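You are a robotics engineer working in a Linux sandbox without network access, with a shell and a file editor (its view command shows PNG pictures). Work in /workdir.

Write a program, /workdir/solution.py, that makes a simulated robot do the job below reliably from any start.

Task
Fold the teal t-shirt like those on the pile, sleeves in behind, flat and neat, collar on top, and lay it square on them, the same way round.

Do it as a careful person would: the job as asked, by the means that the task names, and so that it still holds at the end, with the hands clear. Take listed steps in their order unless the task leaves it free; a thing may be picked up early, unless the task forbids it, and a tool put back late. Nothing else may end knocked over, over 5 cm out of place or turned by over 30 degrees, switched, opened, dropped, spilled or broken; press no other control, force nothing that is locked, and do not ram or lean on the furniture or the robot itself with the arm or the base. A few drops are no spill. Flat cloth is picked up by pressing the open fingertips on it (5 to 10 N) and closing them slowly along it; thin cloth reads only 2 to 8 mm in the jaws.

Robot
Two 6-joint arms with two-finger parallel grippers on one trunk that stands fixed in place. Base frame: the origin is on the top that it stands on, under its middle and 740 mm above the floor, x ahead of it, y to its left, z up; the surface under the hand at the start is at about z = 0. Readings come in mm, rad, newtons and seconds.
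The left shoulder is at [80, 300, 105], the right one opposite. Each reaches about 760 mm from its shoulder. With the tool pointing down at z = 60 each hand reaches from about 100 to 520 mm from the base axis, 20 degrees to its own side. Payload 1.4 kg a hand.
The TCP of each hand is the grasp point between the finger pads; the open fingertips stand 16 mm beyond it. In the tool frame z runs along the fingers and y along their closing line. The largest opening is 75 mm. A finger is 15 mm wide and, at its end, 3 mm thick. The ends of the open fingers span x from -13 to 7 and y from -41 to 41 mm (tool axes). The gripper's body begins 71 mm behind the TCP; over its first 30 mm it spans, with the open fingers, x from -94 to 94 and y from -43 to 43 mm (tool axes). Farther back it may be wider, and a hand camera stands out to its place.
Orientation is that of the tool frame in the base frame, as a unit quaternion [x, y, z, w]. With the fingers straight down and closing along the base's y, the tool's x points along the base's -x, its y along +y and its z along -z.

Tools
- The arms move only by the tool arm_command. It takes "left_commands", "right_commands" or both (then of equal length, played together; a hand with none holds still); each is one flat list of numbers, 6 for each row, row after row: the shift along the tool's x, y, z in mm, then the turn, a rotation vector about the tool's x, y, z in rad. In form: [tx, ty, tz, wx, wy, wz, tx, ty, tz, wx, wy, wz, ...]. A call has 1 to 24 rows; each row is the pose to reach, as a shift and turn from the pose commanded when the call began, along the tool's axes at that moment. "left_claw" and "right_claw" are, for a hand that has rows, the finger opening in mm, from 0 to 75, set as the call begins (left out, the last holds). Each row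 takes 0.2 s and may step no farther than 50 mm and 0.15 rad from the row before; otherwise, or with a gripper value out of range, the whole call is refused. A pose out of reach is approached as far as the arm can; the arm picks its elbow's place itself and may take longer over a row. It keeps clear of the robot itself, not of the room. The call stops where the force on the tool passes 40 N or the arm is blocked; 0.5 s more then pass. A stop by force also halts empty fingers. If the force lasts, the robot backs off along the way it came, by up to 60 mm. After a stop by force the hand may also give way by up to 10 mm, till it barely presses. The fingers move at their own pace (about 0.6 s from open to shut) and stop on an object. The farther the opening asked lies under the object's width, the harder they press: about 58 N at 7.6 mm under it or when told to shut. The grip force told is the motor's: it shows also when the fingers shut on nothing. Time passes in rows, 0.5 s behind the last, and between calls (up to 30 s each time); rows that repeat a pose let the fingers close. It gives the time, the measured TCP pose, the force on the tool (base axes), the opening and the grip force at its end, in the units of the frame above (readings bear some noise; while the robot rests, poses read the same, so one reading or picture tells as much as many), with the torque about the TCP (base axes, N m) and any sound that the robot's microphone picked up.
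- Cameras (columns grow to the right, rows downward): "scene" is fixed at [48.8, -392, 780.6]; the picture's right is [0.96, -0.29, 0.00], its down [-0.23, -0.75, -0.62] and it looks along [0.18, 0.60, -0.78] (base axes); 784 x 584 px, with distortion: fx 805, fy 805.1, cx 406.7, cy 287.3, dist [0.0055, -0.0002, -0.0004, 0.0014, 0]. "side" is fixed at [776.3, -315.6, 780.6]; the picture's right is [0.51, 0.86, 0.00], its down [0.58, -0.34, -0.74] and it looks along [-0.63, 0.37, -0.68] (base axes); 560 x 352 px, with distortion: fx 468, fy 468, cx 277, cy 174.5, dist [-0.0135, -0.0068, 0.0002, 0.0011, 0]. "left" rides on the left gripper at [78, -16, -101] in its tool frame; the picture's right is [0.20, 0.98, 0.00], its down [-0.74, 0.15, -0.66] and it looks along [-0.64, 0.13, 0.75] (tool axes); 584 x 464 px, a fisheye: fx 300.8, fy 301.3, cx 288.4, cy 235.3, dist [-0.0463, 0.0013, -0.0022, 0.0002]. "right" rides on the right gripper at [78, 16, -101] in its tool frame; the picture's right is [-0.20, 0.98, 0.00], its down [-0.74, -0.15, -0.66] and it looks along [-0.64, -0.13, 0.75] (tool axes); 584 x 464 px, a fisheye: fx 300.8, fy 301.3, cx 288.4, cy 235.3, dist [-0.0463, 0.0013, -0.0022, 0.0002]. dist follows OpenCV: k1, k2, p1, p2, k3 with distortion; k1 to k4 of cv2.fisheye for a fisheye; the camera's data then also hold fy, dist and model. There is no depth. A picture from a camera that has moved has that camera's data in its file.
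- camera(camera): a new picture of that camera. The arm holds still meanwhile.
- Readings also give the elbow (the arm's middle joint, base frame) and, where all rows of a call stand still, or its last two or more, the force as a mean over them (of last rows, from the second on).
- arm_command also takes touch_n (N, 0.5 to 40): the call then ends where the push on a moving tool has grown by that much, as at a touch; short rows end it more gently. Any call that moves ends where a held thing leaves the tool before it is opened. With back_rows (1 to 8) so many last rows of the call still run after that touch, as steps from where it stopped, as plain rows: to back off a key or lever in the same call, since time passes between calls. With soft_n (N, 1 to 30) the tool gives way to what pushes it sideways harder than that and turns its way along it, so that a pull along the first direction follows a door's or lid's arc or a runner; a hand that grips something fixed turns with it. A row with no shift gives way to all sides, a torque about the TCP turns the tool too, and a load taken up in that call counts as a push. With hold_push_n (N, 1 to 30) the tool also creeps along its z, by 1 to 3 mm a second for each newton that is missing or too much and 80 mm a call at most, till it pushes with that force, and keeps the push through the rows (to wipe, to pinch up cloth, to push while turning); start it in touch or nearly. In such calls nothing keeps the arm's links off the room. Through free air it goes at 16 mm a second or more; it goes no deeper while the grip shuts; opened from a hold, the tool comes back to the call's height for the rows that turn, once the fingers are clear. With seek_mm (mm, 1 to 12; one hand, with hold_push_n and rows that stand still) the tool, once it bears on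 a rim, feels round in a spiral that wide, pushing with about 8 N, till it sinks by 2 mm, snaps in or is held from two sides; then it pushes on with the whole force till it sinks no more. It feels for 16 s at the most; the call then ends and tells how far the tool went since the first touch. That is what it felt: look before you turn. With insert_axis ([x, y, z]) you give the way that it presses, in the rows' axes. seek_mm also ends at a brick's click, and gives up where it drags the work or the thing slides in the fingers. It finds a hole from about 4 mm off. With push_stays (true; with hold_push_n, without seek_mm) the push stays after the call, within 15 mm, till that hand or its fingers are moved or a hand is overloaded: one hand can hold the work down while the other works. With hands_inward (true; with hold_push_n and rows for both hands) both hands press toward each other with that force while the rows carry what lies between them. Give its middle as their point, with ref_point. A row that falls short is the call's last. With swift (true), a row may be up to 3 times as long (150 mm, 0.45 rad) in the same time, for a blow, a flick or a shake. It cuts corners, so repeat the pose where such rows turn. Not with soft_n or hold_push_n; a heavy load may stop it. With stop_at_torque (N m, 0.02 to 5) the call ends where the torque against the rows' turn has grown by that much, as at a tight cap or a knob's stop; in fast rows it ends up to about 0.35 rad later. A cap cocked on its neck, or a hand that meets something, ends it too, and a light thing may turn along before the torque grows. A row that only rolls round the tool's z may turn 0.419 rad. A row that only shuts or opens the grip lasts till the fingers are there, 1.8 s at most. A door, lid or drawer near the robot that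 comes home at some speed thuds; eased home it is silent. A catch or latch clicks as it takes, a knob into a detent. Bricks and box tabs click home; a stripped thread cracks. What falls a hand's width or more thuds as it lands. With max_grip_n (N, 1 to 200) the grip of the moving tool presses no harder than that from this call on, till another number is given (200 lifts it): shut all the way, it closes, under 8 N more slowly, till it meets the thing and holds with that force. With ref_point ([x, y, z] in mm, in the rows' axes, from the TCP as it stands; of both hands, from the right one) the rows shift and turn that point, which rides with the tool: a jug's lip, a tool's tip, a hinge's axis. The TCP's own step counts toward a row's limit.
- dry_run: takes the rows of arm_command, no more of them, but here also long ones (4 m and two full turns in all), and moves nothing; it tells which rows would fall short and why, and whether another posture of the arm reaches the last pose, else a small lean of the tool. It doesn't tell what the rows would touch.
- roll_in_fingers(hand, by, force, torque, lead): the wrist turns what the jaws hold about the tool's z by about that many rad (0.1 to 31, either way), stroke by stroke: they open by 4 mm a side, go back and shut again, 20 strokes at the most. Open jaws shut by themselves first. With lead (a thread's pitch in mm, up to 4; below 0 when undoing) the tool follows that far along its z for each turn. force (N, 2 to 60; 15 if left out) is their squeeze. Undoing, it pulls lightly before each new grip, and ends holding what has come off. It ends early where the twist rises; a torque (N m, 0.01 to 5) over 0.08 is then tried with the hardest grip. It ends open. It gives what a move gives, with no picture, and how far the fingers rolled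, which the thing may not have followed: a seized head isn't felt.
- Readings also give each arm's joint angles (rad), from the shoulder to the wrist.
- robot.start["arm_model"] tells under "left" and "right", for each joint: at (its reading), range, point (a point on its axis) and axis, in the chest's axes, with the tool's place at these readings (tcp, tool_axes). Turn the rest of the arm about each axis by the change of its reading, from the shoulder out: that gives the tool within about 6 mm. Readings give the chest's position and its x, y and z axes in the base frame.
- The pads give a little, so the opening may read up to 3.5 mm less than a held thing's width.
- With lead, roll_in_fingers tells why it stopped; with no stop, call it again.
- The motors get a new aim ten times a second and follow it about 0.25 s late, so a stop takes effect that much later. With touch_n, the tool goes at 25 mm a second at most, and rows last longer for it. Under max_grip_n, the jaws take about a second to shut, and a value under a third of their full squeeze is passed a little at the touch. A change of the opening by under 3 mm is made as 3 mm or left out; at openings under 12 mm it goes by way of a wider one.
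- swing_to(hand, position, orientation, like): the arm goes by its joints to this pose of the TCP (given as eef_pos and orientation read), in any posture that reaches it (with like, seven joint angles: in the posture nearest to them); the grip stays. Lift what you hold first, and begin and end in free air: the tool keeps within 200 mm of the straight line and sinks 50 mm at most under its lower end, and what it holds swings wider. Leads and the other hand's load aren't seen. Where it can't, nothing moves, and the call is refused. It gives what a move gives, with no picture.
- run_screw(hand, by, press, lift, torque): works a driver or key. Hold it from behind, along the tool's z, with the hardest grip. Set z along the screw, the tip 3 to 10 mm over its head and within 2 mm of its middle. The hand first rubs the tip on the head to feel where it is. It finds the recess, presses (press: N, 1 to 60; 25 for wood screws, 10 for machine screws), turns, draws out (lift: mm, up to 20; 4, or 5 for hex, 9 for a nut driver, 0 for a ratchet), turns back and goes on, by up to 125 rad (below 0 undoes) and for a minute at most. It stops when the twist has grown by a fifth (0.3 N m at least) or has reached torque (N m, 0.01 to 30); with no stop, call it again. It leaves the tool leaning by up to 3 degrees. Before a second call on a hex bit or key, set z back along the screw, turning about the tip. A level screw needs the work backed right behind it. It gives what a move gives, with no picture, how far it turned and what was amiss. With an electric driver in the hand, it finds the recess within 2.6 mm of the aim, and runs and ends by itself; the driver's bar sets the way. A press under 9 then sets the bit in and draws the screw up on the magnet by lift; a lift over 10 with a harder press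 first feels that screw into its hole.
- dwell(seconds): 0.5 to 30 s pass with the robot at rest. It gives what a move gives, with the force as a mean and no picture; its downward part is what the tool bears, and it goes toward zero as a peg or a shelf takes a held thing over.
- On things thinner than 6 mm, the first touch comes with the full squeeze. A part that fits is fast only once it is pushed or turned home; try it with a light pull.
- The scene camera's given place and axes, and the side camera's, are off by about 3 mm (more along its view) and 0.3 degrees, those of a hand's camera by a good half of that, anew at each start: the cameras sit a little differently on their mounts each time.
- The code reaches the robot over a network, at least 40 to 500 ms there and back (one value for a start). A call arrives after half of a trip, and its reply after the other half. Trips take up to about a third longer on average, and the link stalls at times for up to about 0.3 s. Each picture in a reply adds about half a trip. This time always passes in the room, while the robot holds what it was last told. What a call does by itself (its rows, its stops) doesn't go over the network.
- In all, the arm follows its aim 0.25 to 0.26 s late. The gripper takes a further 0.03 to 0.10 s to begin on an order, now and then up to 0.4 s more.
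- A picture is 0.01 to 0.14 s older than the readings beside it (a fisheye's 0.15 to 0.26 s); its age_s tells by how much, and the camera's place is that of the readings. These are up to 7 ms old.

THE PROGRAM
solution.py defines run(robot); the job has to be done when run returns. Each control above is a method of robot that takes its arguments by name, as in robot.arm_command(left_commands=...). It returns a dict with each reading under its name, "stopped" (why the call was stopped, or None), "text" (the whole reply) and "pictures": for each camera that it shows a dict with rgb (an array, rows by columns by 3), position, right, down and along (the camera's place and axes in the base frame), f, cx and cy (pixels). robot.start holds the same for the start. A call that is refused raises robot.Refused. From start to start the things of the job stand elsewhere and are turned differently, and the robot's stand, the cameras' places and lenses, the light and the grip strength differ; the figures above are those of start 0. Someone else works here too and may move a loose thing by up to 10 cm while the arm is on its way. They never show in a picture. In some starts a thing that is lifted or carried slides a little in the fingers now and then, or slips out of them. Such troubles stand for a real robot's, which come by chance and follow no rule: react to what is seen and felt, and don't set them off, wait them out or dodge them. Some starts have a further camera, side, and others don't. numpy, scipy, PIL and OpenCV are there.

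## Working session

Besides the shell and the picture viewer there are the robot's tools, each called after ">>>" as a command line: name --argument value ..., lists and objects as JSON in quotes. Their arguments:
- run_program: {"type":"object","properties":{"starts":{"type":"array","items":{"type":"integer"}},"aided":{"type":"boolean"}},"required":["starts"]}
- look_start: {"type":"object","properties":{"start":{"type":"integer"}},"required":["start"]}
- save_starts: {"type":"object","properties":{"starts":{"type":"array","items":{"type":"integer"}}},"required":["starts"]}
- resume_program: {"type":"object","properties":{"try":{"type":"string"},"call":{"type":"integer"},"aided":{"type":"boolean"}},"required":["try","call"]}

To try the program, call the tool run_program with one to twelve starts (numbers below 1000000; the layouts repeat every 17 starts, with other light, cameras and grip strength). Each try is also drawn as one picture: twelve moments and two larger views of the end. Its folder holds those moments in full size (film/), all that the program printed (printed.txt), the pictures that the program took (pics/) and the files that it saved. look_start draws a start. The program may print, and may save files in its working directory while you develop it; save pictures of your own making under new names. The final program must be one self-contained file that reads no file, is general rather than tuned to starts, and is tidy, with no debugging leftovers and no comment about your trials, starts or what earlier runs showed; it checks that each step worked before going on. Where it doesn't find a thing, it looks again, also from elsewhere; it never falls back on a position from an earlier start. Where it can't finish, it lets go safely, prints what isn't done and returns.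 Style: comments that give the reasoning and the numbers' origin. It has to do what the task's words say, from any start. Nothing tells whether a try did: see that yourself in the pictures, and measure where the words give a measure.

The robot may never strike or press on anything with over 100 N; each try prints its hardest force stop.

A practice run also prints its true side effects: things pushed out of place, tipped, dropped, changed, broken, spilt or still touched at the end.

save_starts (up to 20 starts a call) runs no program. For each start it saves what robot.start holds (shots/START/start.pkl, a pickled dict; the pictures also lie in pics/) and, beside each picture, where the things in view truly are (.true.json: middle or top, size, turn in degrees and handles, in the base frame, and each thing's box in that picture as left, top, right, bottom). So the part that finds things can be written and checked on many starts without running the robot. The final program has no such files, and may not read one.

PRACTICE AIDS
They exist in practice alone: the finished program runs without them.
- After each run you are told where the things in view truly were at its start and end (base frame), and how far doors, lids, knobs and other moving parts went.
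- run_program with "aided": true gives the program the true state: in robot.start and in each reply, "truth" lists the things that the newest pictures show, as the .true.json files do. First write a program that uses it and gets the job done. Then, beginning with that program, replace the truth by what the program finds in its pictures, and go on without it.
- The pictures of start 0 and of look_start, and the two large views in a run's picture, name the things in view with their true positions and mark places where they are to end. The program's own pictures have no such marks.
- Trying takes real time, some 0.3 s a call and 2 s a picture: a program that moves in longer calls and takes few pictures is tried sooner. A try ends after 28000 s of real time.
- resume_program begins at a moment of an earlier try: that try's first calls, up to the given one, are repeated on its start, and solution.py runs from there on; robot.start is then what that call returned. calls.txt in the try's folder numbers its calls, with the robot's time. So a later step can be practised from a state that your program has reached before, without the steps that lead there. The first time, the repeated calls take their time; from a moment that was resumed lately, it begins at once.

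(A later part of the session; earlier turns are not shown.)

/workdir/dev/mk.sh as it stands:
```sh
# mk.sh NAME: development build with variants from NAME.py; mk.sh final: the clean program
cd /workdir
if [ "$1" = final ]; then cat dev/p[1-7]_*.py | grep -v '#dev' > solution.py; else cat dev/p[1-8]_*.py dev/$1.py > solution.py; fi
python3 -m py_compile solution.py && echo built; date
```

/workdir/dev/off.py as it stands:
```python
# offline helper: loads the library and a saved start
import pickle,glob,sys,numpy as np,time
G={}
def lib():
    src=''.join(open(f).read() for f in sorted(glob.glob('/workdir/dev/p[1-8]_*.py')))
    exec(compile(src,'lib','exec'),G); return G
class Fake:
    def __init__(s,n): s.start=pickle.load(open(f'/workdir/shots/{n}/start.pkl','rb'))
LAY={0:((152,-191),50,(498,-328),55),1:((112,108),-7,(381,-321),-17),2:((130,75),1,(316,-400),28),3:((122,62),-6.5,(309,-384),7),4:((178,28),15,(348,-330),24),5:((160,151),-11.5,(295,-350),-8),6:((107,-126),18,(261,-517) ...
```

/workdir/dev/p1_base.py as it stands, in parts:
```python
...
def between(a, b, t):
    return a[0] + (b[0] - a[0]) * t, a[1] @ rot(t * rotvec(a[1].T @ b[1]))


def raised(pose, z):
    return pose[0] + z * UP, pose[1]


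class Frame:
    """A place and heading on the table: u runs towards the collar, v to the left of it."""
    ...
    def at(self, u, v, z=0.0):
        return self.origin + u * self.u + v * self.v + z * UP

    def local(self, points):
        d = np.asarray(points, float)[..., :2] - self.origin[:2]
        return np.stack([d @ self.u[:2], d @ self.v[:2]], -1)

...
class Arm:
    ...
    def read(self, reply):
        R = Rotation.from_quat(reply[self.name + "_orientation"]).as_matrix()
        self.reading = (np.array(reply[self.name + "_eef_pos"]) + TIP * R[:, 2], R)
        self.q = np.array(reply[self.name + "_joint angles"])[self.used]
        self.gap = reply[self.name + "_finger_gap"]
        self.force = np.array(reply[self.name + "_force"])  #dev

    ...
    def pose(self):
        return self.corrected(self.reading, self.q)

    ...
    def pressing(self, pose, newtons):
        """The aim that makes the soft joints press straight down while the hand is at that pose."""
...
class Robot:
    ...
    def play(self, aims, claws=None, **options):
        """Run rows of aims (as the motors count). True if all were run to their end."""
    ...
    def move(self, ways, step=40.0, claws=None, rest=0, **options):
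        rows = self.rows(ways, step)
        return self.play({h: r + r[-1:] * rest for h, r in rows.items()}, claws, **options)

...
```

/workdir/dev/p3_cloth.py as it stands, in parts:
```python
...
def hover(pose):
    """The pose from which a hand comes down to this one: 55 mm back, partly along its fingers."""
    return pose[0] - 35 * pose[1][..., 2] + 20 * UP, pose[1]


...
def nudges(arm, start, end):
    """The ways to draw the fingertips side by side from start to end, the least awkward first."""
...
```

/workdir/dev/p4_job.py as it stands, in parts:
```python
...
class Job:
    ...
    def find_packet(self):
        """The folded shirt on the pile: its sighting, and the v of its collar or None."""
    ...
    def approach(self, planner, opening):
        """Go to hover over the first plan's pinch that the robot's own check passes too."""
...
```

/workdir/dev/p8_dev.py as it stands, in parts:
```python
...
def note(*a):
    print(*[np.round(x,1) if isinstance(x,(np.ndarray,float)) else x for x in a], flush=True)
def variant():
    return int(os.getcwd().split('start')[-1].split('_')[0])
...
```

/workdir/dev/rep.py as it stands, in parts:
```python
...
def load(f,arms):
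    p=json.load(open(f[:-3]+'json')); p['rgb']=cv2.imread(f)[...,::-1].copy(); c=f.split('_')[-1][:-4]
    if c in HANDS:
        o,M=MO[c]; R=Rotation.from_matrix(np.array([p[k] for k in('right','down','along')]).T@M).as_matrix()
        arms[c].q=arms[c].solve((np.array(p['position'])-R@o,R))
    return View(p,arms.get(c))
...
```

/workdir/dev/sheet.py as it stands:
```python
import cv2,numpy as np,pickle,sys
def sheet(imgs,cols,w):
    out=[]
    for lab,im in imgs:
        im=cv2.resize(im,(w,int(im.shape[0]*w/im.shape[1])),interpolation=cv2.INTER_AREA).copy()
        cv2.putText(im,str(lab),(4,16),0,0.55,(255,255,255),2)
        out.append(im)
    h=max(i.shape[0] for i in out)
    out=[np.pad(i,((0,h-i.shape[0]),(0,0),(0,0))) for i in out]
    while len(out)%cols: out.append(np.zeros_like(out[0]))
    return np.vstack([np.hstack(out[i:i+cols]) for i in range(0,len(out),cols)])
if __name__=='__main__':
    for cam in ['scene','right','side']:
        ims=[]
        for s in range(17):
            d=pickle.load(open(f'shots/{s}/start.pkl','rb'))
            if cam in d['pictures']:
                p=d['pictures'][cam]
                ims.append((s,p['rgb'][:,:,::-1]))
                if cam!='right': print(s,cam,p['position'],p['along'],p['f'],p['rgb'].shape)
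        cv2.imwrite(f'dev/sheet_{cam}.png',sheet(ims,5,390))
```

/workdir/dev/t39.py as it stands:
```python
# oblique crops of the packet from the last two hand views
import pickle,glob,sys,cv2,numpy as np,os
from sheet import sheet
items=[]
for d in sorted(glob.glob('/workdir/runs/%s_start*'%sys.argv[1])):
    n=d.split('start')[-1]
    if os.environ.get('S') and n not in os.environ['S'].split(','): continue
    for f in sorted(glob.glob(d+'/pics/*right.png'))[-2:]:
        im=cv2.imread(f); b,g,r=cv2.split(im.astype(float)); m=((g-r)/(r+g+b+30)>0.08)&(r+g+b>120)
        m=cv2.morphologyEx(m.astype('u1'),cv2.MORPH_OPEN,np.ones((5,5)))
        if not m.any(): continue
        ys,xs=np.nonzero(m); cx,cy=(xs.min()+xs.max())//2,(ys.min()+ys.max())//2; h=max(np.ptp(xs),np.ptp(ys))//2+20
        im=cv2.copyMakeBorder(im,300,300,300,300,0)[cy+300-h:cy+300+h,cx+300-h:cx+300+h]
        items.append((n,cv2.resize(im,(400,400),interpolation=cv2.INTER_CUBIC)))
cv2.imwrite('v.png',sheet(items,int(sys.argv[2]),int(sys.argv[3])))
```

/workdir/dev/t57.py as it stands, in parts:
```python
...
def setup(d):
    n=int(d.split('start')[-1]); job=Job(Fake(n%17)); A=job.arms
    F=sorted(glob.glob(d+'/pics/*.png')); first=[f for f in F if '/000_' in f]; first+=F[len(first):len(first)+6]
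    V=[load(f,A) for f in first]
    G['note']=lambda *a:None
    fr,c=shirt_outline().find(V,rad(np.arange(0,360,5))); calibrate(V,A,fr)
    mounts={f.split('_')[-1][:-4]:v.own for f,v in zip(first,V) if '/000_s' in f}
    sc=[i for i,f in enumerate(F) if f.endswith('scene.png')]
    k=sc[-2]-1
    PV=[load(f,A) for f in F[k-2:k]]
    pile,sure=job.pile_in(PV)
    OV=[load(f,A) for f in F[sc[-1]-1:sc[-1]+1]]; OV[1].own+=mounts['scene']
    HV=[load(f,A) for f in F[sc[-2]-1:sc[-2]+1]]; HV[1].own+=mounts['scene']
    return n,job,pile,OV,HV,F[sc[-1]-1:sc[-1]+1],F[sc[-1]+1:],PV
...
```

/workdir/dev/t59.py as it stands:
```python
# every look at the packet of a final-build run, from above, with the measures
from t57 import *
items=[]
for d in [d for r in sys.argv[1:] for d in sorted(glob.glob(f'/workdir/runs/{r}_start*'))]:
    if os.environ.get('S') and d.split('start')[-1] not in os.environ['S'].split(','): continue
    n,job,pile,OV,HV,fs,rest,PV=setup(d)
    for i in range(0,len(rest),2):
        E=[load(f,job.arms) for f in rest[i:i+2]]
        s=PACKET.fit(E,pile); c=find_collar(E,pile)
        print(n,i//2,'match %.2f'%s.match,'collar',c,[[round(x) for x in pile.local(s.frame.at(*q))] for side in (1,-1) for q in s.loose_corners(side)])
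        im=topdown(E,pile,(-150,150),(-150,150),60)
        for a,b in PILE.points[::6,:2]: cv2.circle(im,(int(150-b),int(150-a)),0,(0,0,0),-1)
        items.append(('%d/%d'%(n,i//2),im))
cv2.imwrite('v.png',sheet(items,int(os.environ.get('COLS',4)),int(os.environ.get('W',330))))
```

>>> run_program --starts '[51012,51013,51014,51015,51016,51017,51018,51019,51020,51021,51022,51023]' --aided false

```text
start 51012: the program ran to its end; ended at 103 s after 64 calls; force stops 0; side effects: none; picture: runs/065_start51012/film.png
truly, at the start (base frame, mm): teal t-shirt middle [280.0, -7.0, 2.0], its own corners (two of the hem, then the upper outer ends) [[13.0, -108.0, 2.0], [290.0, -292.0, 2.0], [553.0, -51.0, 3.0], [133.0, 228.0, 3.0]], the middle of its top edge [392.0, 162.0, 2.0], 100% lying open; folded yellow t-shirt middle [421.0, -280.0, 31.0], turned -24.0 degrees; folded red t-shirt middle [431.0, -273.0, 10.0], turned -27.0 degrees; starch tin middle [177.0, 559.0, 159.0], turned -45.0 degrees
truly, at the end (base frame, mm): teal t-shirt middle [420.0, -287.0, 59.0], its own corners (two of the hem, then the upper outer ends) [[443.0, -238.0, 48.0], [451.0, -235.0, 48.0], [438.0, -221.0, 64.0], [497.0, -249.0, 59.0]], the middle of its top edge [472.0, -180.0, 42.0], 26% lying open; folded yellow t-shirt middle [421.0, -280.0, 31.0], turned -24.0 degrees; folded red t-shirt middle [431.0, -273.0, 10.0], turned -27.0 degrees; starch tin middle [177.0, 559.0, 159.0], turned -45.0 degrees; soap tin middle [85.0, 651.0, 139.0], turned -45.0 degrees
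The packet measures 234 by 182 mm (the pile 229 by 189). Its edges are within 5 mm of the pile's.
Its collar is 3 mm off its middle.
The shirt lies folded on the pile.

start 51013: the program ran to its end; ended at 119 s after 72 calls; force stops 0; side effects: none; picture: runs/065_start51013/film.png
truly, at the start (base frame, mm): teal t-shirt middle [337.0, 104.0, 2.0], its own corners (two of the hem, then the upper outer ends) [[53.0, 81.0, 2.0], [269.0, -172.0, 2.0], [588.0, -14.0, 3.0], [261.0, 370.0, 3.0]], the middle of its top edge [491.0, 236.0, 2.0], 100% lying open; folded yellow t-shirt middle [475.0, -335.0, 31.0], turned -13.0 degrees; folded red t-shirt middle [487.0, -330.0, 10.0], turned -16.0 degrees; starch tin middle [177.0, 559.0, 159.0], turned -45.0 degrees
truly, at the end (base frame, mm): teal t-shirt middle [472.0, -341.0, 58.0], its own corners (two of the hem, then the upper outer ends) [[483.0, -280.0, 50.0], [480.0, -272.0, 59.0], [436.0, -283.0, 58.0], [523.0, -278.0, 67.0]], the middle of its top edge [514.0, -248.0, 43.0], 25% lying open; starch tin middle [177.0, 559.0, 159.0], turned -45.0 degrees; folded yellow t-shirt middle [475.0, -335.0, 31.0], turned -13.0 degrees; folded red t-shirt middle [487.0, -330.0, 10.0], turned -16.0 degrees; soap tin middle [85.0, 651.0, 139.0], turned -45.0 degrees
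The packet measures 223 by 168 mm (the pile 229 by 189). Its edges are within 20 mm of the pile's.
Its collar is 15 mm off its middle.
The shirt lies folded on the pile.

start 51014: the program ran to its end; ended at 123 s after 65 calls; force stops 0; side effects: none; picture: runs/065_start51014/film.png
truly, at the start (base frame, mm): teal t-shirt middle [392.0, 85.0, 2.0], its own corners (two of the hem, then the upper outer ends) [[231.0, 321.0, 2.0], [117.0, 8.0, 2.0], [413.0, -191.0, 3.0], [586.0, 283.0, 3.0]], the middle of its top edge [582.0, 16.0, 2.0], 100% lying open; folded yellow t-shirt middle [318.0, -377.0, 31.0], turned -98.0 degrees; folded red t-shirt middle [326.0, -393.0, 10.0], turned -100.0 degrees; button tin middle [670.0, -460.0, 146.0], turned -90.0 degrees; starch tin middle [670.0, 520.0, 159.0], turned -90.0 degrees; soap tin middle [670.0, 650.0, 139.0], turned -90.0 degrees
truly, at the end (base frame, mm): teal t-shirt middle [318.0, -372.0, 59.0], its own corners (two of the hem, then the upper outer ends) [[384.0, -374.0, 45.0], [386.0, -362.0, 55.0], [372.0, -329.0, 50.0], [381.0, -429.0, 61.0]], the middle of its top edge [436.0, -381.0, 39.0], 26% lying open; folded yellow t-shirt middle [318.0, -377.0, 31.0], turned -98.0 degrees; folded red t-shirt middle [326.0, -393.0, 10.0], turned -100.0 degrees; button tin middle [670.0, -460.0, 146.0], turned -90.0 degrees; starch tin middle [670.0, 520.0, 159.0], turned -90.0 degrees
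The packet measures 230 by 174 mm (the pile 229 by 189). Its edges are within 18 mm of the pile's.
Its collar is 0 mm off its middle.
The shirt lies folded on the pile.

start 51015: the program ran to its end; ended at 148 s after 64 calls; force stops 0; side effects: none; picture: runs/065_start51015/film.png
truly, at the start (base frame, mm): teal t-shirt middle [378.0, 57.0, 2.0], its own corners (two of the hem, then the upper outer ends) [[213.0, 290.0, 2.0], [105.0, -25.0, 2.0], [405.0, -219.0, 3.0], [568.0, 259.0, 3.0]], the middle of its top edge [570.0, -9.0, 2.0], 100% lying open; folded yellow t-shirt middle [271.0, -352.0, 31.0], turned -65.0 degrees; folded red t-shirt middle [283.0, -356.0, 10.0], turned -68.0 degrees; starch tin middle [620.0, 470.0, 159.0], turned -90.0 degrees; button tin middle [620.0, -510.0, 146.0], turned -90.0 degrees; soap tin middle [620.0, 600.0, 139.0], turned -90.0 degrees
truly, at the end (base frame, mm): teal t-shirt middle [265.0, -357.0, 56.0], its own corners (two of the hem, then the upper outer ends) [[328.0, -315.0, 46.0], [331.0, -318.0, 50.0], [304.0, -278.0, 60.0], [335.0, -365.0, 57.0]], the middle of its top edge [374.0, -315.0, 47.0], 26% lying open; folded yellow t-shirt middle [271.0, -352.0, 31.0], turned -65.0 degrees; folded red t-shirt middle [283.0, -356.0, 10.0], turned -68.0 degrees; button tin middle [620.0, -510.0, 146.0], turned -90.0 degrees
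The packet measures 228 by 177 mm (the pile 229 by 189). Its edges are within 12 mm of the pile's.
Its collar is 1 mm off its middle.
The shirt lies folded on the pile.

start 51016: the program ran to its end; ended at 132 s after 64 calls; force stops 0; side effects: none; picture: runs/065_start51016/film.png
truly, at the start (base frame, mm): teal t-shirt middle [382.0, -27.0, 2.0], its own corners (two of the hem, then the upper outer ends) [[192.0, 185.0, 2.0], [120.0, -140.0, 2.0], [439.0, -298.0, 3.0], [548.0, 194.0, 3.0]], the middle of its top edge [580.0, -71.0, 2.0], 100% lying open; folded yellow t-shirt middle [338.0, -437.0, 31.0], turned -85.0 degrees; folded red t-shirt middle [352.0, -441.0, 10.0], turned -88.0 degrees; starch tin middle [670.0, 370.0, 159.0], turned -90.0 degrees; soap tin middle [670.0, 500.0, 139.0], turned -90.0 degrees; button tin middle [670.0, -610.0, 146.0], turned -90.0 degrees
truly, at the end (base frame, mm): teal t-shirt middle [323.0, -444.0, 57.0], its own corners (two of the hem, then the upper outer ends) [[408.0, -435.0, 47.0], [412.0, -428.0, 52.0], [373.0, -383.0, 61.0], [383.0, -473.0, 58.0]], the middle of its top edge [430.0, -434.0, 44.0], 25% lying open; folded yellow t-shirt middle [338.0, -437.0, 31.0], turned -85.0 degrees; folded red t-shirt middle [352.0, -441.0, 10.0], turned -88.0 degrees; starch tin middle [670.0, 370.0, 159.0], turned -90.0 degrees; soap tin middle [670.0, 500.0, 139.0], turned -90.0 degrees
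The packet measures 220 by 180 mm (the pile 229 by 189). Its edges are within 17 mm of the pile's.
Its collar is 4 mm off its middle.
The shirt lies folded on the pile.

start 51017: the program ran to its end; ended at 143 s after 73 calls; force stops 0; side effects: none; picture: runs/065_start51017/film.png
truly, at the start (base frame, mm): teal t-shirt middle [302.0, -14.0, 2.0], its own corners (two of the hem, then the upper outer ends) [[25.0, -83.0, 2.0], [279.0, -299.0, 2.0], [568.0, -90.0, 3.0], [183.0, 236.0, 3.0]], the middle of its top edge [433.0, 140.0, 2.0], 100% lying open; folded yellow t-shirt middle [498.0, -328.0, 31.0], turned -35.0 degrees; folded red t-shirt middle [507.0, -318.0, 10.0], turned -37.0 degrees; starch tin middle [177.0, 559.0, 159.0], turned -45.0 degrees
truly, at the end (base frame, mm): teal t-shirt middle [497.0, -335.0, 57.0], its own corners (two of the hem, then the upper outer ends) [[544.0, -285.0, 45.0], [541.0, -278.0, 50.0], [480.0, -238.0, 49.0], [576.0, -311.0, 60.0]], the middle of its top edge [564.0, -247.0, 43.0], 25% lying open; starch tin middle [177.0, 559.0, 159.0], turned -45.0 degrees; folded yellow t-shirt middle [498.0, -328.0, 31.0], turned -35.0 degrees; folded red t-shirt middle [507.0, -318.0, 10.0], turned -37.0 degrees; soap tin middle [85.0, 651.0, 139.0], turned -45.0 degrees
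The packet measures 235 by 184 mm (the pile 229 by 189). Its edges are within 6 mm of the pile's.
Its collar is 6 mm off its middle.
The shirt lies folded on the pile.

start 51018: the program ran to its end; ended at 114 s after 65 calls; force stops 0; side effects: none; picture: runs/065_start51018/film.png
truly, at the start (base frame, mm): teal t-shirt middle [342.0, 78.0, 2.0], its own corners (two of the hem, then the upper outer ends) [[134.0, 273.0, 2.0], [91.0, -57.0, 2.0], [423.0, -187.0, 3.0], [489.0, 313.0, 3.0]], the middle of its top edge [543.0, 52.0, 2.0], 100% lying open; folded yellow t-shirt middle [381.0, -321.0, 31.0], turned -107.0 degrees; folded red t-shirt middle [388.0, -331.0, 10.0], turned -109.0 degrees; button tin middle [670.0, -460.0, 146.0], turned -90.0 degrees; starch tin middle [670.0, 520.0, 159.0], turned -90.0 degrees; soap tin middle [670.0, 650.0, 139.0], turned -90.0 degrees
truly, at the end (base frame, mm): teal t-shirt middle [373.0, -312.0, 58.0], its own corners (two of the hem, then the upper outer ends) [[438.0, -319.0, 48.0], [439.0, -327.0, 44.0], [450.0, -268.0, 53.0], [416.0, -369.0, 66.0]], the middle of its top edge [481.0, -338.0, 43.0], 26% lying open; folded yellow t-shirt middle [381.0, -321.0, 31.0], turned -107.0 degrees; folded red t-shirt middle [388.0, -331.0, 10.0], turned -109.0 degrees; button tin middle [670.0, -460.0, 146.0], turned -90.0 degrees
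The packet measures 232 by 180 mm (the pile 229 by 189). Its edges are within 9 mm of the pile's.
Its collar is 2 mm off its middle.
The shirt lies folded on the pile.

start 51019: the program ran to its end; ended at 110 s after 65 calls; force stops 0; side effects: none; picture: runs/065_start51019/film.png
truly, at the start (base frame, mm): teal t-shirt middle [361.0, 81.0, 2.0], its own corners (two of the hem, then the upper outer ends) [[126.0, 242.0, 2.0], [133.0, -91.0, 2.0], [481.0, -168.0, 3.0], [470.0, 336.0, 3.0]], the middle of its top edge [564.0, 86.0, 2.0], 100% lying open; folded yellow t-shirt middle [316.0, -400.0, 31.0], turned -62.0 degrees; folded red t-shirt middle [328.0, -405.0, 10.0], turned -64.0 degrees; button tin middle [670.0, -460.0, 146.0], turned -90.0 degrees; starch tin middle [670.0, 520.0, 159.0], turned -90.0 degrees; soap tin middle [670.0, 650.0, 139.0], turned -90.0 degrees
truly, at the end (base frame, mm): teal t-shirt middle [311.0, -406.0, 57.0], its own corners (two of the hem, then the upper outer ends) [[375.0, -358.0, 59.0], [385.0, -370.0, 57.0], [349.0, -343.0, 63.0], [385.0, -409.0, 68.0]], the middle of its top edge [403.0, -361.0, 43.0], 27% lying open; folded yellow t-shirt middle [316.0, -400.0, 31.0], turned -62.0 degrees; folded red t-shirt middle [328.0, -405.0, 10.0], turned -64.0 degrees; button tin middle [670.0, -460.0, 146.0], turned -90.0 degrees; starch tin middle [670.0, 520.0, 159.0], turned -90.0 degrees
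The packet measures 225 by 189 mm (the pile 229 by 189). Its edges are within 8 mm of the pile's.
Its collar is 6 mm off its middle.
The shirt lies folded on the pile.

start 51020: the program ran to its end; ended at 119 s after 66 calls; force stops 0; side effects: none; picture: runs/065_start51020/film.png
truly, at the start (base frame, mm): teal t-shirt middle [352.0, 36.0, 2.0], its own corners (two of the hem, then the upper outer ends) [[141.0, 228.0, 2.0], [103.0, -103.0, 2.0], [437.0, -227.0, 3.0], [494.0, 274.0, 3.0]], the middle of its top edge [554.0, 13.0, 2.0], 100% lying open; folded yellow t-shirt middle [309.0, -384.0, 31.0], turned -83.0 degrees; folded red t-shirt middle [322.0, -386.0, 10.0], turned -85.0 degrees; starch tin middle [620.0, 470.0, 159.0], turned -90.0 degrees; button tin middle [620.0, -510.0, 146.0], turned -90.0 degrees; soap tin middle [620.0, 600.0, 139.0], turned -90.0 degrees
truly, at the end (base frame, mm): teal t-shirt middle [307.0, -386.0, 58.0], its own corners (two of the hem, then the upper outer ends) [[371.0, -371.0, 51.0], [381.0, -378.0, 47.0], [350.0, -340.0, 57.0], [375.0, -409.0, 58.0]], the middle of its top edge [419.0, -362.0, 43.0], 25% lying open; folded yellow t-shirt middle [309.0, -384.0, 31.0], turned -83.0 degrees; folded red t-shirt middle [322.0, -386.0, 10.0], turned -85.0 degrees; starch tin middle [620.0, 470.0, 159.0], turned -90.0 degrees; button tin middle [620.0, -510.0, 146.0], turned -90.0 degrees; soap tin middle [620.0, 600.0, 139.0], turned -90.0 degrees
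The packet measures 221 by 181 mm (the pile 229 by 189). Its edges are within 11 mm of the pile's.
Its collar is 2 mm off its middle.
The shirt lies folded on the pile.

start 51021: the program ran to its end; ended at 109 s after 65 calls; force stops 0; side effects: none; picture: runs/065_start51021/film.png
truly, at the start (base frame, mm): teal t-shirt middle [402.0, 90.0, 2.0], its own corners (two of the hem, then the upper outer ends) [[134.0, 189.0, 2.0], [223.0, -132.0, 2.0], [579.0, -123.0, 3.0], [445.0, 363.0, 3.0]], the middle of its top edge [597.0, 143.0, 2.0], 100% lying open; folded yellow t-shirt middle [348.0, -330.0, 31.0], turned -66.0 degrees; folded red t-shirt middle [360.0, -333.0, 10.0], turned -69.0 degrees; button tin middle [670.0, -460.0, 146.0], turned -90.0 degrees; starch tin middle [670.0, 520.0, 159.0], turned -90.0 degrees; soap tin middle [670.0, 650.0, 139.0], turned -90.0 degrees
truly, at the end (base frame, mm): teal t-shirt middle [342.0, -334.0, 57.0], its own corners (two of the hem, then the upper outer ends) [[401.0, -304.0, 47.0], [409.0, -305.0, 48.0], [377.0, -263.0, 55.0], [415.0, -346.0, 60.0]], the middle of its top edge [447.0, -290.0, 43.0], 25% lying open; folded yellow t-shirt middle [348.0, -330.0, 31.0], turned -66.0 degrees; folded red t-shirt middle [360.0, -333.0, 10.0], turned -69.0 degrees; starch tin middle [670.0, 520.0, 159.0], turned -90.0 degrees
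The packet measures 228 by 179 mm (the pile 229 by 189). Its edges are within 8 mm of the pile's.
Its collar is 7 mm off its middle.
The shirt lies folded on the pile.

start 51022: the program ran to its end; ended at 142 s after 65 calls; force stops 0; side effects: none; picture: runs/065_start51022/film.png
truly, at the start (base frame, mm): teal t-shirt middle [387.0, 105.0, 2.0], its own corners (two of the hem, then the upper outer ends) [[193.0, 314.0, 2.0], [127.0, -12.0, 2.0], [449.0, -165.0, 3.0], [550.0, 329.0, 3.0]], the middle of its top edge [586.0, 64.0, 2.0], 100% lying open; folded yellow t-shirt middle [295.0, -350.0, 31.0], turned -98.0 degrees; folded red t-shirt middle [304.0, -365.0, 10.0], turned -101.0 degrees; button tin middle [670.0, -460.0, 146.0], turned -90.0 degrees; starch tin middle [670.0, 520.0, 159.0], turned -90.0 degrees; soap tin middle [670.0, 650.0, 139.0], turned -90.0 degrees
truly, at the end (base frame, mm): teal t-shirt middle [296.0, -344.0, 60.0], its own corners (two of the hem, then the upper outer ends) [[374.0, -335.0, 53.0], [362.0, -354.0, 54.0], [362.0, -299.0, 60.0], [360.0, -393.0, 65.0]], the middle of its top edge [408.0, -370.0, 40.0], 26% lying open; folded yellow t-shirt middle [295.0, -350.0, 31.0], turned -98.0 degrees; folded red t-shirt middle [304.0, -365.0, 10.0], turned -101.0 degrees; button tin middle [670.0, -460.0, 146.0], turned -90.0 degrees; starch tin middle [670.0, 520.0, 159.0], turned -90.0 degrees
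The packet measures 230 by 180 mm (the pile 229 by 189). Its edges are within 9 mm of the pile's.
Its collar is 3 mm off its middle.
The shirt lies folded on the pile.

start 51023: the program ran to its end; ended at 140 s after 66 calls; force stops 0; side effects: none; picture: runs/065_start51023/film.png
truly, at the start (base frame, mm): teal t-shirt middle [328.0, -55.0, 2.0], its own corners (two of the hem, then the upper outer ends) [[56.0, 32.0, 2.0], [159.0, -285.0, 2.0], [514.0, -260.0, 3.0], [359.0, 220.0, 3.0]], the middle of its top edge [521.0, 7.0, 2.0], 100% lying open; starch tin middle [570.0, 370.0, 159.0], turned -90.0 degrees; soap tin middle [570.0, 500.0, 139.0], turned -90.0 degrees; folded yellow t-shirt middle [261.0, -517.0, 31.0], turned -116.0 degrees; folded red t-shirt middle [265.0, -524.0, 10.0], turned -119.0 degrees; button tin middle [570.0, -610.0, 146.0], turned -90.0 degrees
truly, at the end (base frame, mm): teal t-shirt middle [249.0, -522.0, 60.0], its own corners (two of the hem, then the upper outer ends) [[334.0, -548.0, 56.0], [314.0, -546.0, 61.0], [325.0, -508.0, 52.0], [302.0, -573.0, 70.0]], the middle of its top edge [341.0, -583.0, 64.0], 26% lying open; folded yellow t-shirt middle [261.0, -517.0, 31.0], turned -116.0 degrees; starch tin middle [570.0, 370.0, 159.0], turned -90.0 degrees; folded red t-shirt middle [265.0, -524.0, 10.0], turned -119.0 degrees; soap tin middle [570.0, 500.0, 139.0], turned -90.0 degrees; button tin middle [570.0, -610.0, 146.0], turned -90.0 degrees
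The packet measures 231 by 181 mm (the pile 229 by 189). Its edges are within 10 mm of the pile's.
Its collar is 7 mm off its middle.
The shirt lies folded on the pile.
```

```bash
cd /workdir/dev; python3 rep.py 065; cp v.png v1.png; python3 t39.py 065 6 300; cp v.png v2.png
```

```text
Traceback (most recent call last):
  File "/workdir/dev/rep.py", line 33, in <module>
    cv2.imwrite('v.png',sheet([replay(d) for d in D],int(os.environ.get('COLS',4)),int(os.environ.get('W',330))))
                               ~~~~~~^^^
  File "/workdir/dev/rep.py", line 26, in replay
    pickle.dump(dict(err={h:a.error for h,a in A.items()},pile=(pile.origin,pile.yaw),run=d),open(f'/workdir/dev/state/{n}.pkl','wb'))
                                                                ^^^^^^^^^^^
AttributeError: 'NoneType' object has no attribute 'origin'
```

View /workdir/dev/v1.png

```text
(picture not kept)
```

View /workdir/dev/v2.png

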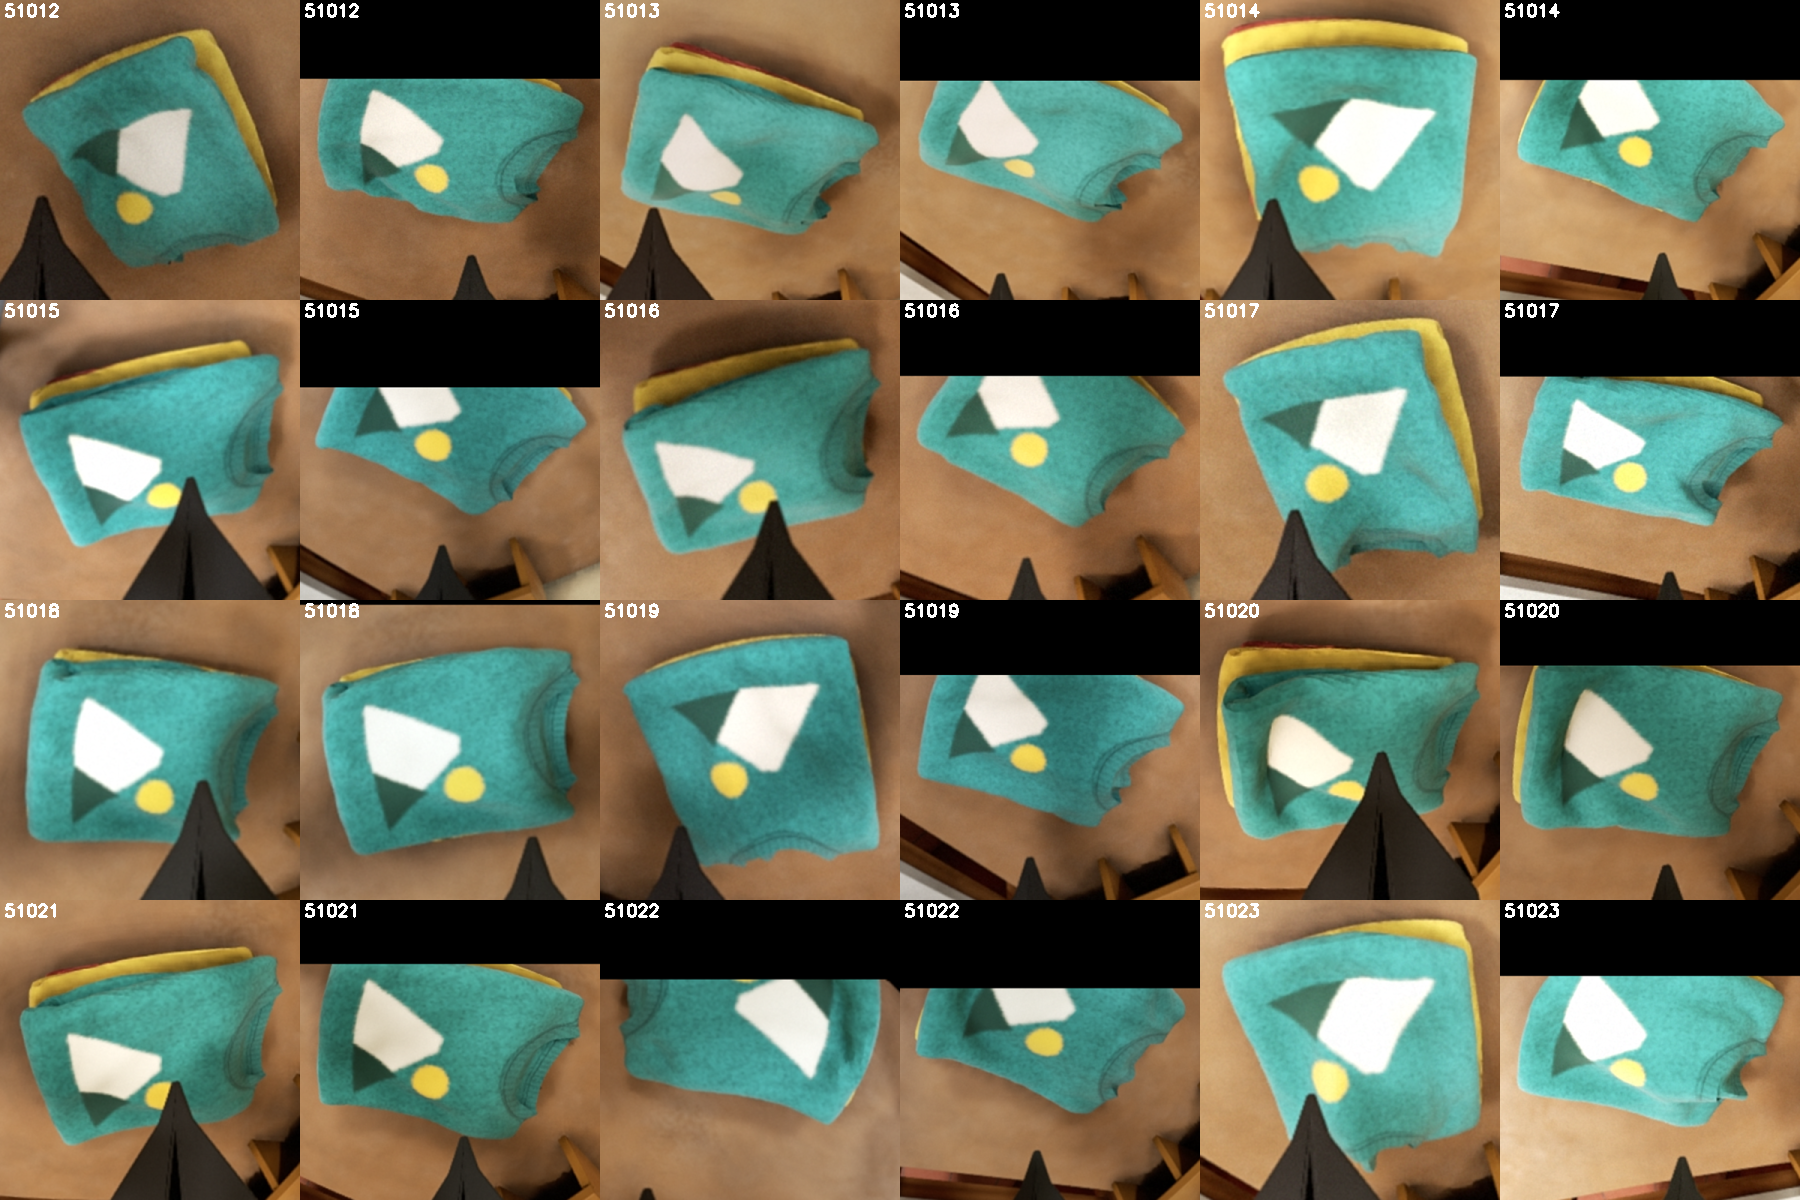

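```bash
cd /workdir/dev; python3 - <<'E'
s=open('rep.py').read()
s=s.replace("k=sc[-2]-1 ","k=sc[-2 if int(d.split('/')[-1][:3])<64 else -1]-1 ")
open('rep.py','w').write(s)
s=open('t57.py').read()
s=s.replace("    k=sc[-2]-1\n","    if int(d.split('/')[-1][:3])>=64: F.insert(sc[-1]+2,F[sc[-1]]); sc.append(sc[-1]+2)\n    k=sc[-2]-1\n")
open('t57.py','w').write(s)
E
python3 rep.py 065; cp v.png v1.png; S=51013,51023,51017,51020 COLS=3 W=400 python3 t59.py 065; cp v.png v2.png
```

```text
51013 0 match 0.95 collar -21.0 [[-106, 79], [95, 86], [-114, -72], [79, -84]]
51013 1 match 0.92 collar -5.0 [[-108, 82], [94, 94], [-112, -72], [80, -75]]
51017 0 match 0.77 collar -24.0 [[-106, 66], [100, 77], [-119, -71], [83, -99]]
51017 1 match 0.77 collar -9.0 [[-108, 66], [97, 89], [-120, -70], [85, -96]]
51020 0 match 0.79 collar 2.0 [[-104, 77], [91, 91], [-98, -90], [94, -82]]
51023 0 match 0.87 collar -9.0 [[-112, 76], [74, 88], [-125, -83], [82, -93]]
```

View /workdir/dev/v1.png

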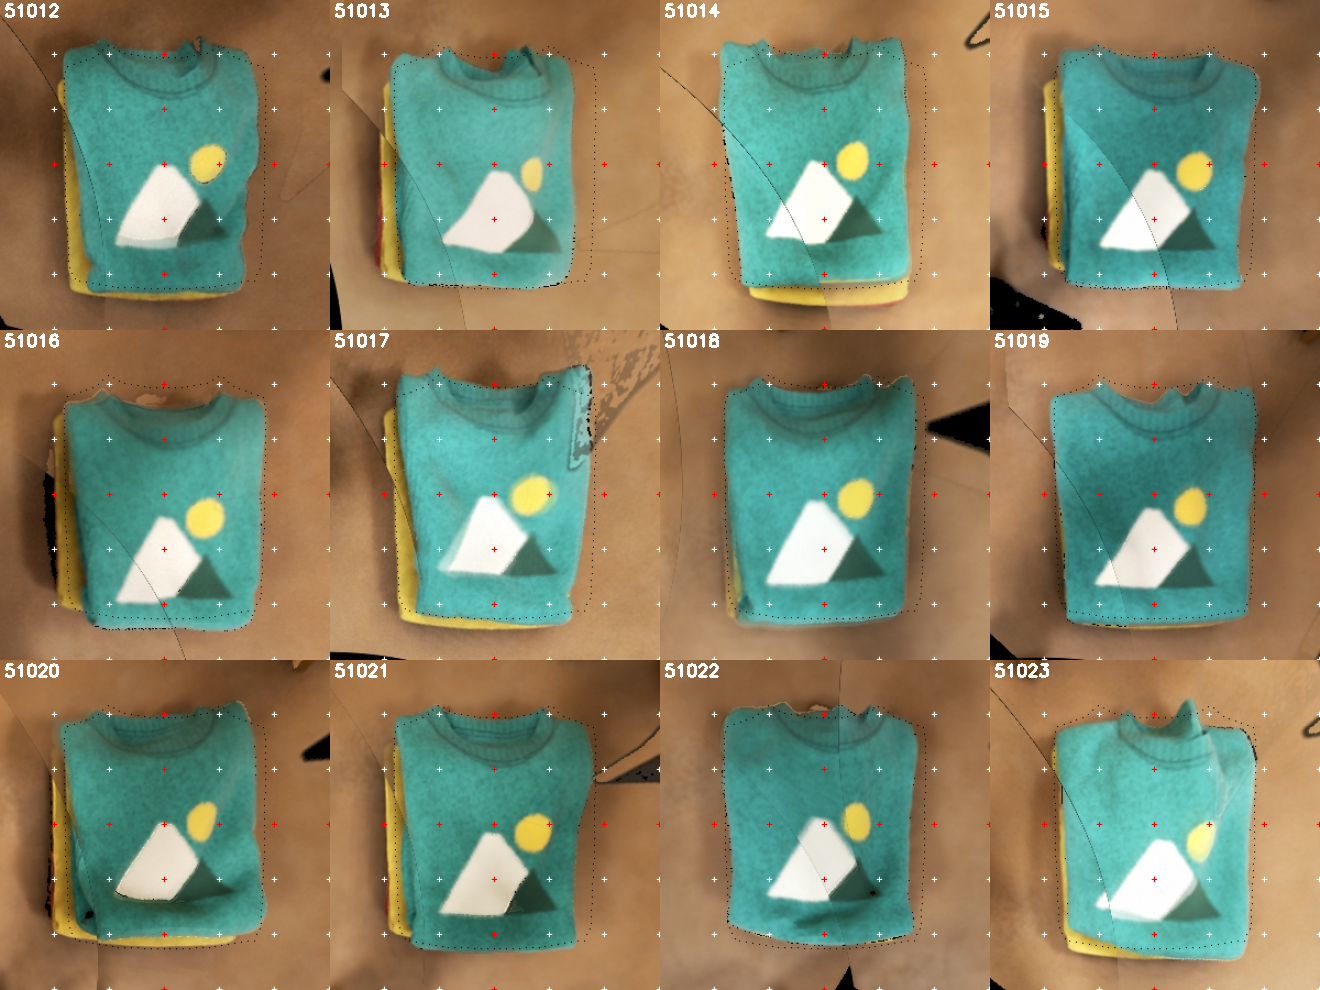

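View /workdir/dev/v2.png

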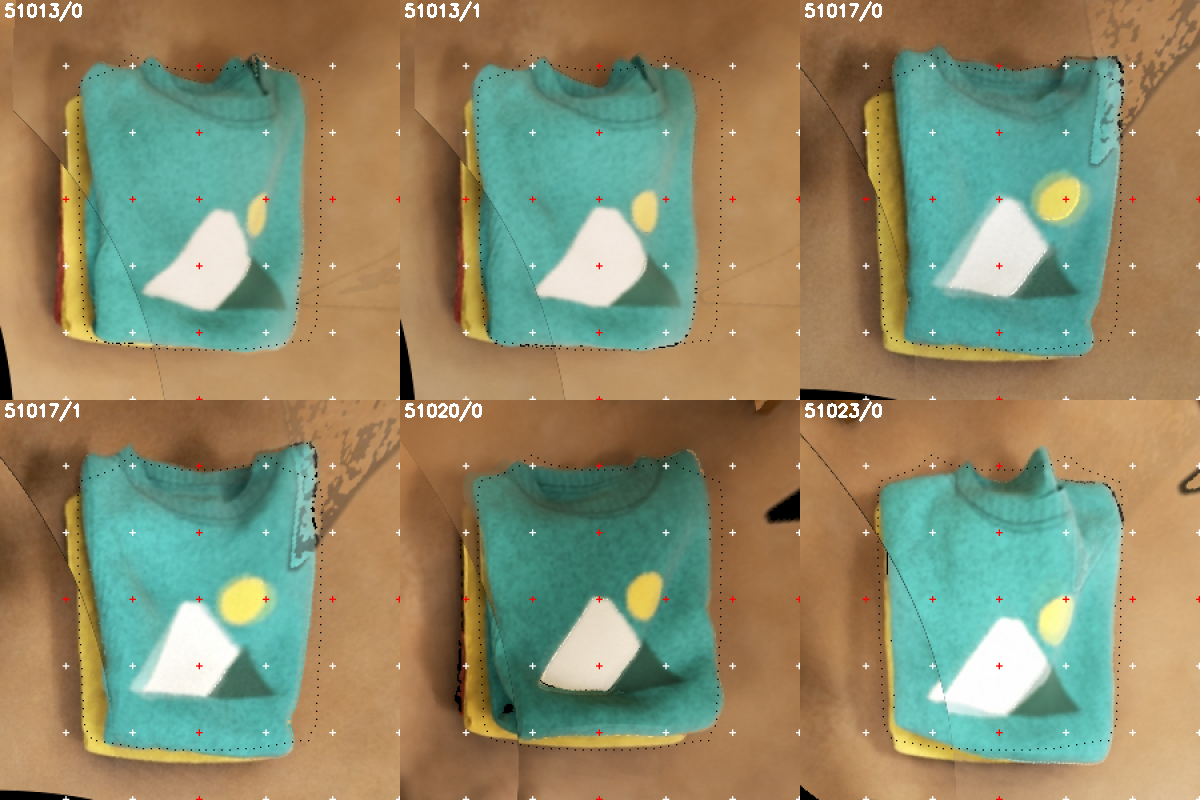

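```bash
cd /workdir/dev; grep -l "state/" e*.py; f=$(grep -l "state/" e*.py | sort -V | tail -1); echo $f; cat $f; for n in 51013 51023 51020 51022; do tail -14 ../runs/065_start$n/calls.txt | tr '\n' ';'; echo; done; ls ../runs | grep -v '_start' | head; ls -d ../runs/04[5-9]* ../runs/05[0-2]*
```

```text
e31.py
e31.py
class Resumed:
    def __init__(s,robot,base): s.r=robot; s.start=pickle.load(open('/workdir/shots/%d/start.pkl'%(base%17),'rb'))
    def __getattr__(s,k): return getattr(s.r,k)
def stroke(job,a,b,z=52,n=3,opening=75,across=False,to=None):
    f,arm,bot=job.pile,job.carrier,job.bot
    pts=np.array([f.at(*a,z),f.at(*a,z),f.at(*b,z),f.at(*b,z),f.at(*b,z+45)])
    line=f.yaw+(0 if across else np.pi/2)
    W=sorted((w for w,_ in side_ways(arm,pts,line,np.zeros((5,3)))),key=lambda w:w.cost)
    if not W: note('no way'); return
    w=W[0]; h=arm.name; P=w.poses
    bot.travel({h:hover(P[0])},claws={h:opening})
    rows=bot.rows({h:[raised(P[0],25),raised(P[0],10)]},20)[h]; pr=arm.pressing(P[0],n)
    rows+=[between(rows[-1],pr,t) for t in (.5,1,1)]
    bot.play({h:rows}); note(' press',round(w.cost),f.local(arm.pose[0]).round(),arm.pose[0][2].round(),arm.force.round())
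    pe=arm.pressing(P[2],n); k=int(length(P[2][0]-P[0][0])/6)+1
    bot.play({h:[between(pr,pe,(i+1)/k) for i in range(k)]+[pe]},{h:to} if to is not None else None); note(' slid ',f.local(arm.pose[0]).round(),arm.pose[0][2].round(),arm.force.round(),arm.gap)
    bot.move({h:[raised(P[2],20),P[4]]},20)
def tug(job,a,b,z=52,n=6,opening=35,lift=12,across=False):
    f,arm,bot=job.pile,job.carrier,job.bot
    pts=np.array([f.at(*a,z),f.at(*a,z+lift),f.at(*b,z+lift),f.at(*b,z+6),f.at(*b,z+45)])
    line=f.yaw+(0 if across else np.pi/2)
    W=sorted((w for w,_ in side_ways(arm,pts,line,np.zeros((5,3)))),key=lambda w:w.cost)
    if not W: note('no way'); return
    w=W[0]; h=arm.name; P=w.poses
    bot.travel({h:hover(P[0])},claws={h:opening})
    rows=bot.rows({h:[raised(P[0],25),raised(P[0],10)]},20)[h]; pr=arm.pressing(P[0],n)
    rows+=[between(rows[-1],pr,t) for t in (.5,1,1)]
    bot.play({h:rows}); bot.hold([h],{h:0}); note(' shut',round(w.cost),f.local(arm.pose[0]).round(),arm.pose[0][2].round(),arm.force.round(),arm.gap)
    bot.move({h:P[1:4]},10); note(' down ',f.local(arm.pose[0]).round(),arm.pose[0][2].round(),arm.gap)
    bot.hold([h],{h:opening}); bot.move({h:[raised(P[3],15),P[4]]},20)
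def run(robot):
    import sys,json; sys.stdout=open('log.txt','w'); n=variant()
    Q=json.load(open('/workdir/dev/queue.json')); P=Q.pop(0); json.dump(Q,open('/workdir/dev/queue.json','w')); note('variant',P)
    S=pickle.load(open('/workdir/dev/state/%d.pkl'%n,'rb'))
    job=Job(Resumed(robot,n)); job.pile=Frame(*S['pile']); job.carrier=job.arms['right']
    for h,a in job.arms.items(): a.error=S['err'][h]; a.read(robot.start); a.aim=a.reading
    for op,kw in P: globals()[op](job,**kw)
    note(job.faults())
59 102.8 s arm_command;60 105.0 s arm_command;61 105.2 s camera;62 106.5 s arm_command;63 106.6 s camera;64 108.8 s arm_command;65 109.0 s dry_run;66 112.2 s arm_command;67 114.1 s arm_command;68 115.7 s arm_command;69 115.9 s camera;70 117.1 s arm_command;71 117.3 s camera;72 119.0 s arm_command;
53 102.5 s arm_command;54 108.6 s arm_command;55 112.6 s arm_command;56 118.6 s arm_command;57 122.1 s arm_command;58 122.6 s camera;59 126.6 s arm_command;60 128.0 s arm_command;61 129.5 s arm_command;62 133.0 s arm_command;63 133.4 s camera;64 136.1 s arm_command;65 136.6 s camera;66 139.8 s arm_command;
53 87.7 s arm_command;54 90.1 s arm_command;55 94.0 s arm_command;56 99.5 s arm_command;57 100.6 s arm_command;58 100.7 s camera;59 103.9 s arm_command;60 109.9 s arm_command;61 111.0 s arm_command;62 115.8 s arm_command;63 115.9 s camera;64 117.2 s arm_command;65 117.2 s camera;66 119.1 s arm_command;
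52 110.6 s arm_command;53 113.1 s arm_command;54 116.9 s arm_command;55 122.6 s arm_command;56 123.7 s arm_command;57 124.1 s camera;58 128.4 s arm_command;59 129.8 s arm_command;60 131.3 s arm_command;61 133.1 s arm_command;62 133.5 s camera;63 138.6 s arm_command;64 139.0 s camera;65 141.7 s arm_command;
../runs/045_start20413
../runs/046_start20411
../runs/047_start20413
../runs/048_start20411
../runs/049_start20413
../runs/050_start20411
../runs/051_start20413
../runs/052_start20413
```

```bash
cd /workdir/dev; cat > e41.py <<'E'
ASIDE=0
class Resumed:
    def __init__(s,robot,base): s.r=robot; s.start=pickle.load(open('/workdir/shots/%d/start.pkl'%(base%17),'rb'))
    def __getattr__(s,k): return getattr(s.r,k)
def spread(job,a,b=None,n=5,opening=24,to=75,along=False,z=54):
    f,bot=job.pile,job.bot; b=b or a
    p=f.at(*a,z); d=f.v if along else f.u
    way,=job.approach(lambda: nudges(job.carrier,p,p+0.01*d),opening); h=way.name; arm=way.arm
    first=way.poses[0]; last=(first[0]+f.at(*b,z)-p,first[1])
    rows=bot.rows({h:[raised(first,30),raised(first,12)]},20)[h]; on=arm.pressing(first,n); end=arm.pressing(last,n)
    rows+=[between(rows[-1],on,t) for t in (.5,1,1)]
    bot.play({h:rows}); note(' press',f.local(arm.pose[0]).round(),arm.pose[0][2].round(),arm.force.round(),arm.gap)
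    bot.play({h:[between(on,end,t) for t in (.33,.66,1,1,1)]},{h:to}); note(' open ',f.local(arm.pose[0]).round(),arm.pose[0][2].round(),arm.force.round(),arm.gap)
    bot.move({h:[raised(last,25),hover(raised(last,10))]},15)
def run(robot):
    import sys,json; sys.stdout=open('log.txt','w'); n=variant()
    Q=json.load(open('/workdir/dev/queue.json')); P=Q[str(n)]; note('variant',P)
    S=pickle.load(open('/workdir/dev/state/%d.pkl'%n,'rb'))
    job=Job(Resumed(robot,n)); job.pile=Frame(*S['pile']); job.carrier=job.arms['right']
    for h,a in job.arms.items(): a.error=S['err'][h]; a.read(robot.start); a.aim=a.reading
    for kw in P:
        spread(job,**kw); job.find_packet()
E
python3 - <<'E'
import json
json.dump({'51023':[dict(a=(60,-42)),dict(a=(5,-42))],'51013':[dict(a=(5,-36)),dict(a=(55,-38)),dict(a=(-45,-34))]},open('queue.json','w'))
E
sh mk.sh e41
```

```text
built
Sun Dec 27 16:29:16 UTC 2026
```

>>> resume_program --try "065_start51023" --call 64

```text
start 51023: the program ran to its end; ended at 194 s after 34 calls; force stops 0; side effects: none; picture: runs/066_start51023/film.png
truly, at the start (base frame, mm): teal t-shirt middle [328.0, -55.0, 2.0], its own corners (two of the hem, then the upper outer ends) [[56.0, 32.0, 2.0], [159.0, -285.0, 2.0], [514.0, -260.0, 3.0], [359.0, 220.0, 3.0]], the middle of its top edge [521.0, 7.0, 2.0], 100% lying open; starch tin middle [570.0, 370.0, 159.0], turned -90.0 degrees; soap tin middle [570.0, 500.0, 139.0], turned -90.0 degrees; folded yellow t-shirt middle [261.0, -517.0, 31.0], turned -116.0 degrees; folded red t-shirt middle [265.0, -524.0, 10.0], turned -119.0 degrees; button tin middle [570.0, -610.0, 146.0], turned -90.0 degrees
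truly, at the end (base frame, mm): teal t-shirt middle [252.0, -518.0, 58.0], its own corners (two of the hem, then the upper outer ends) [[338.0, -538.0, 50.0], [315.0, -538.0, 54.0], [328.0, -503.0, 50.0], [297.0, -569.0, 61.0]], the middle of its top edge [337.0, -566.0, 43.0], 26% lying open; folded yellow t-shirt middle [261.0, -517.0, 31.0], turned -116.0 degrees; starch tin middle [570.0, 370.0, 159.0], turned -90.0 degrees; soap tin middle [570.0, 500.0, 139.0], turned -90.0 degrees; button tin middle [570.0, -610.0, 146.0], turned -90.0 degrees
```

>>> resume_program --try "065_start51013" --call 70

```text
start 51013: the program ran to its end; ended at 161 s after 27 calls; force stops 0; side effects: none; picture: runs/067_start51013/film.png
truly, at the start (base frame, mm): teal t-shirt middle [337.0, 104.0, 2.0], its own corners (two of the hem, then the upper outer ends) [[53.0, 81.0, 2.0], [269.0, -172.0, 2.0], [588.0, -14.0, 3.0], [261.0, 370.0, 3.0]], the middle of its top edge [491.0, 236.0, 2.0], 100% lying open; folded yellow t-shirt middle [475.0, -335.0, 31.0], turned -13.0 degrees; folded red t-shirt middle [487.0, -330.0, 10.0], turned -16.0 degrees; starch tin middle [177.0, 559.0, 159.0], turned -45.0 degrees
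truly, at the end (base frame, mm): teal t-shirt middle [458.0, -331.0, 56.0], its own corners (two of the hem, then the upper outer ends) [[458.0, -266.0, 50.0], [456.0, -260.0, 58.0], [415.0, -279.0, 54.0], [500.0, -263.0, 61.0]], the middle of its top edge [476.0, -229.0, 49.0], 25% lying open; folded yellow t-shirt middle [475.0, -335.0, 31.0], turned -13.0 degrees; folded red t-shirt middle [487.0, -330.0, 10.0], turned -16.0 degrees; starch tin middle [177.0, 559.0, 159.0], turned -45.0 degrees
```

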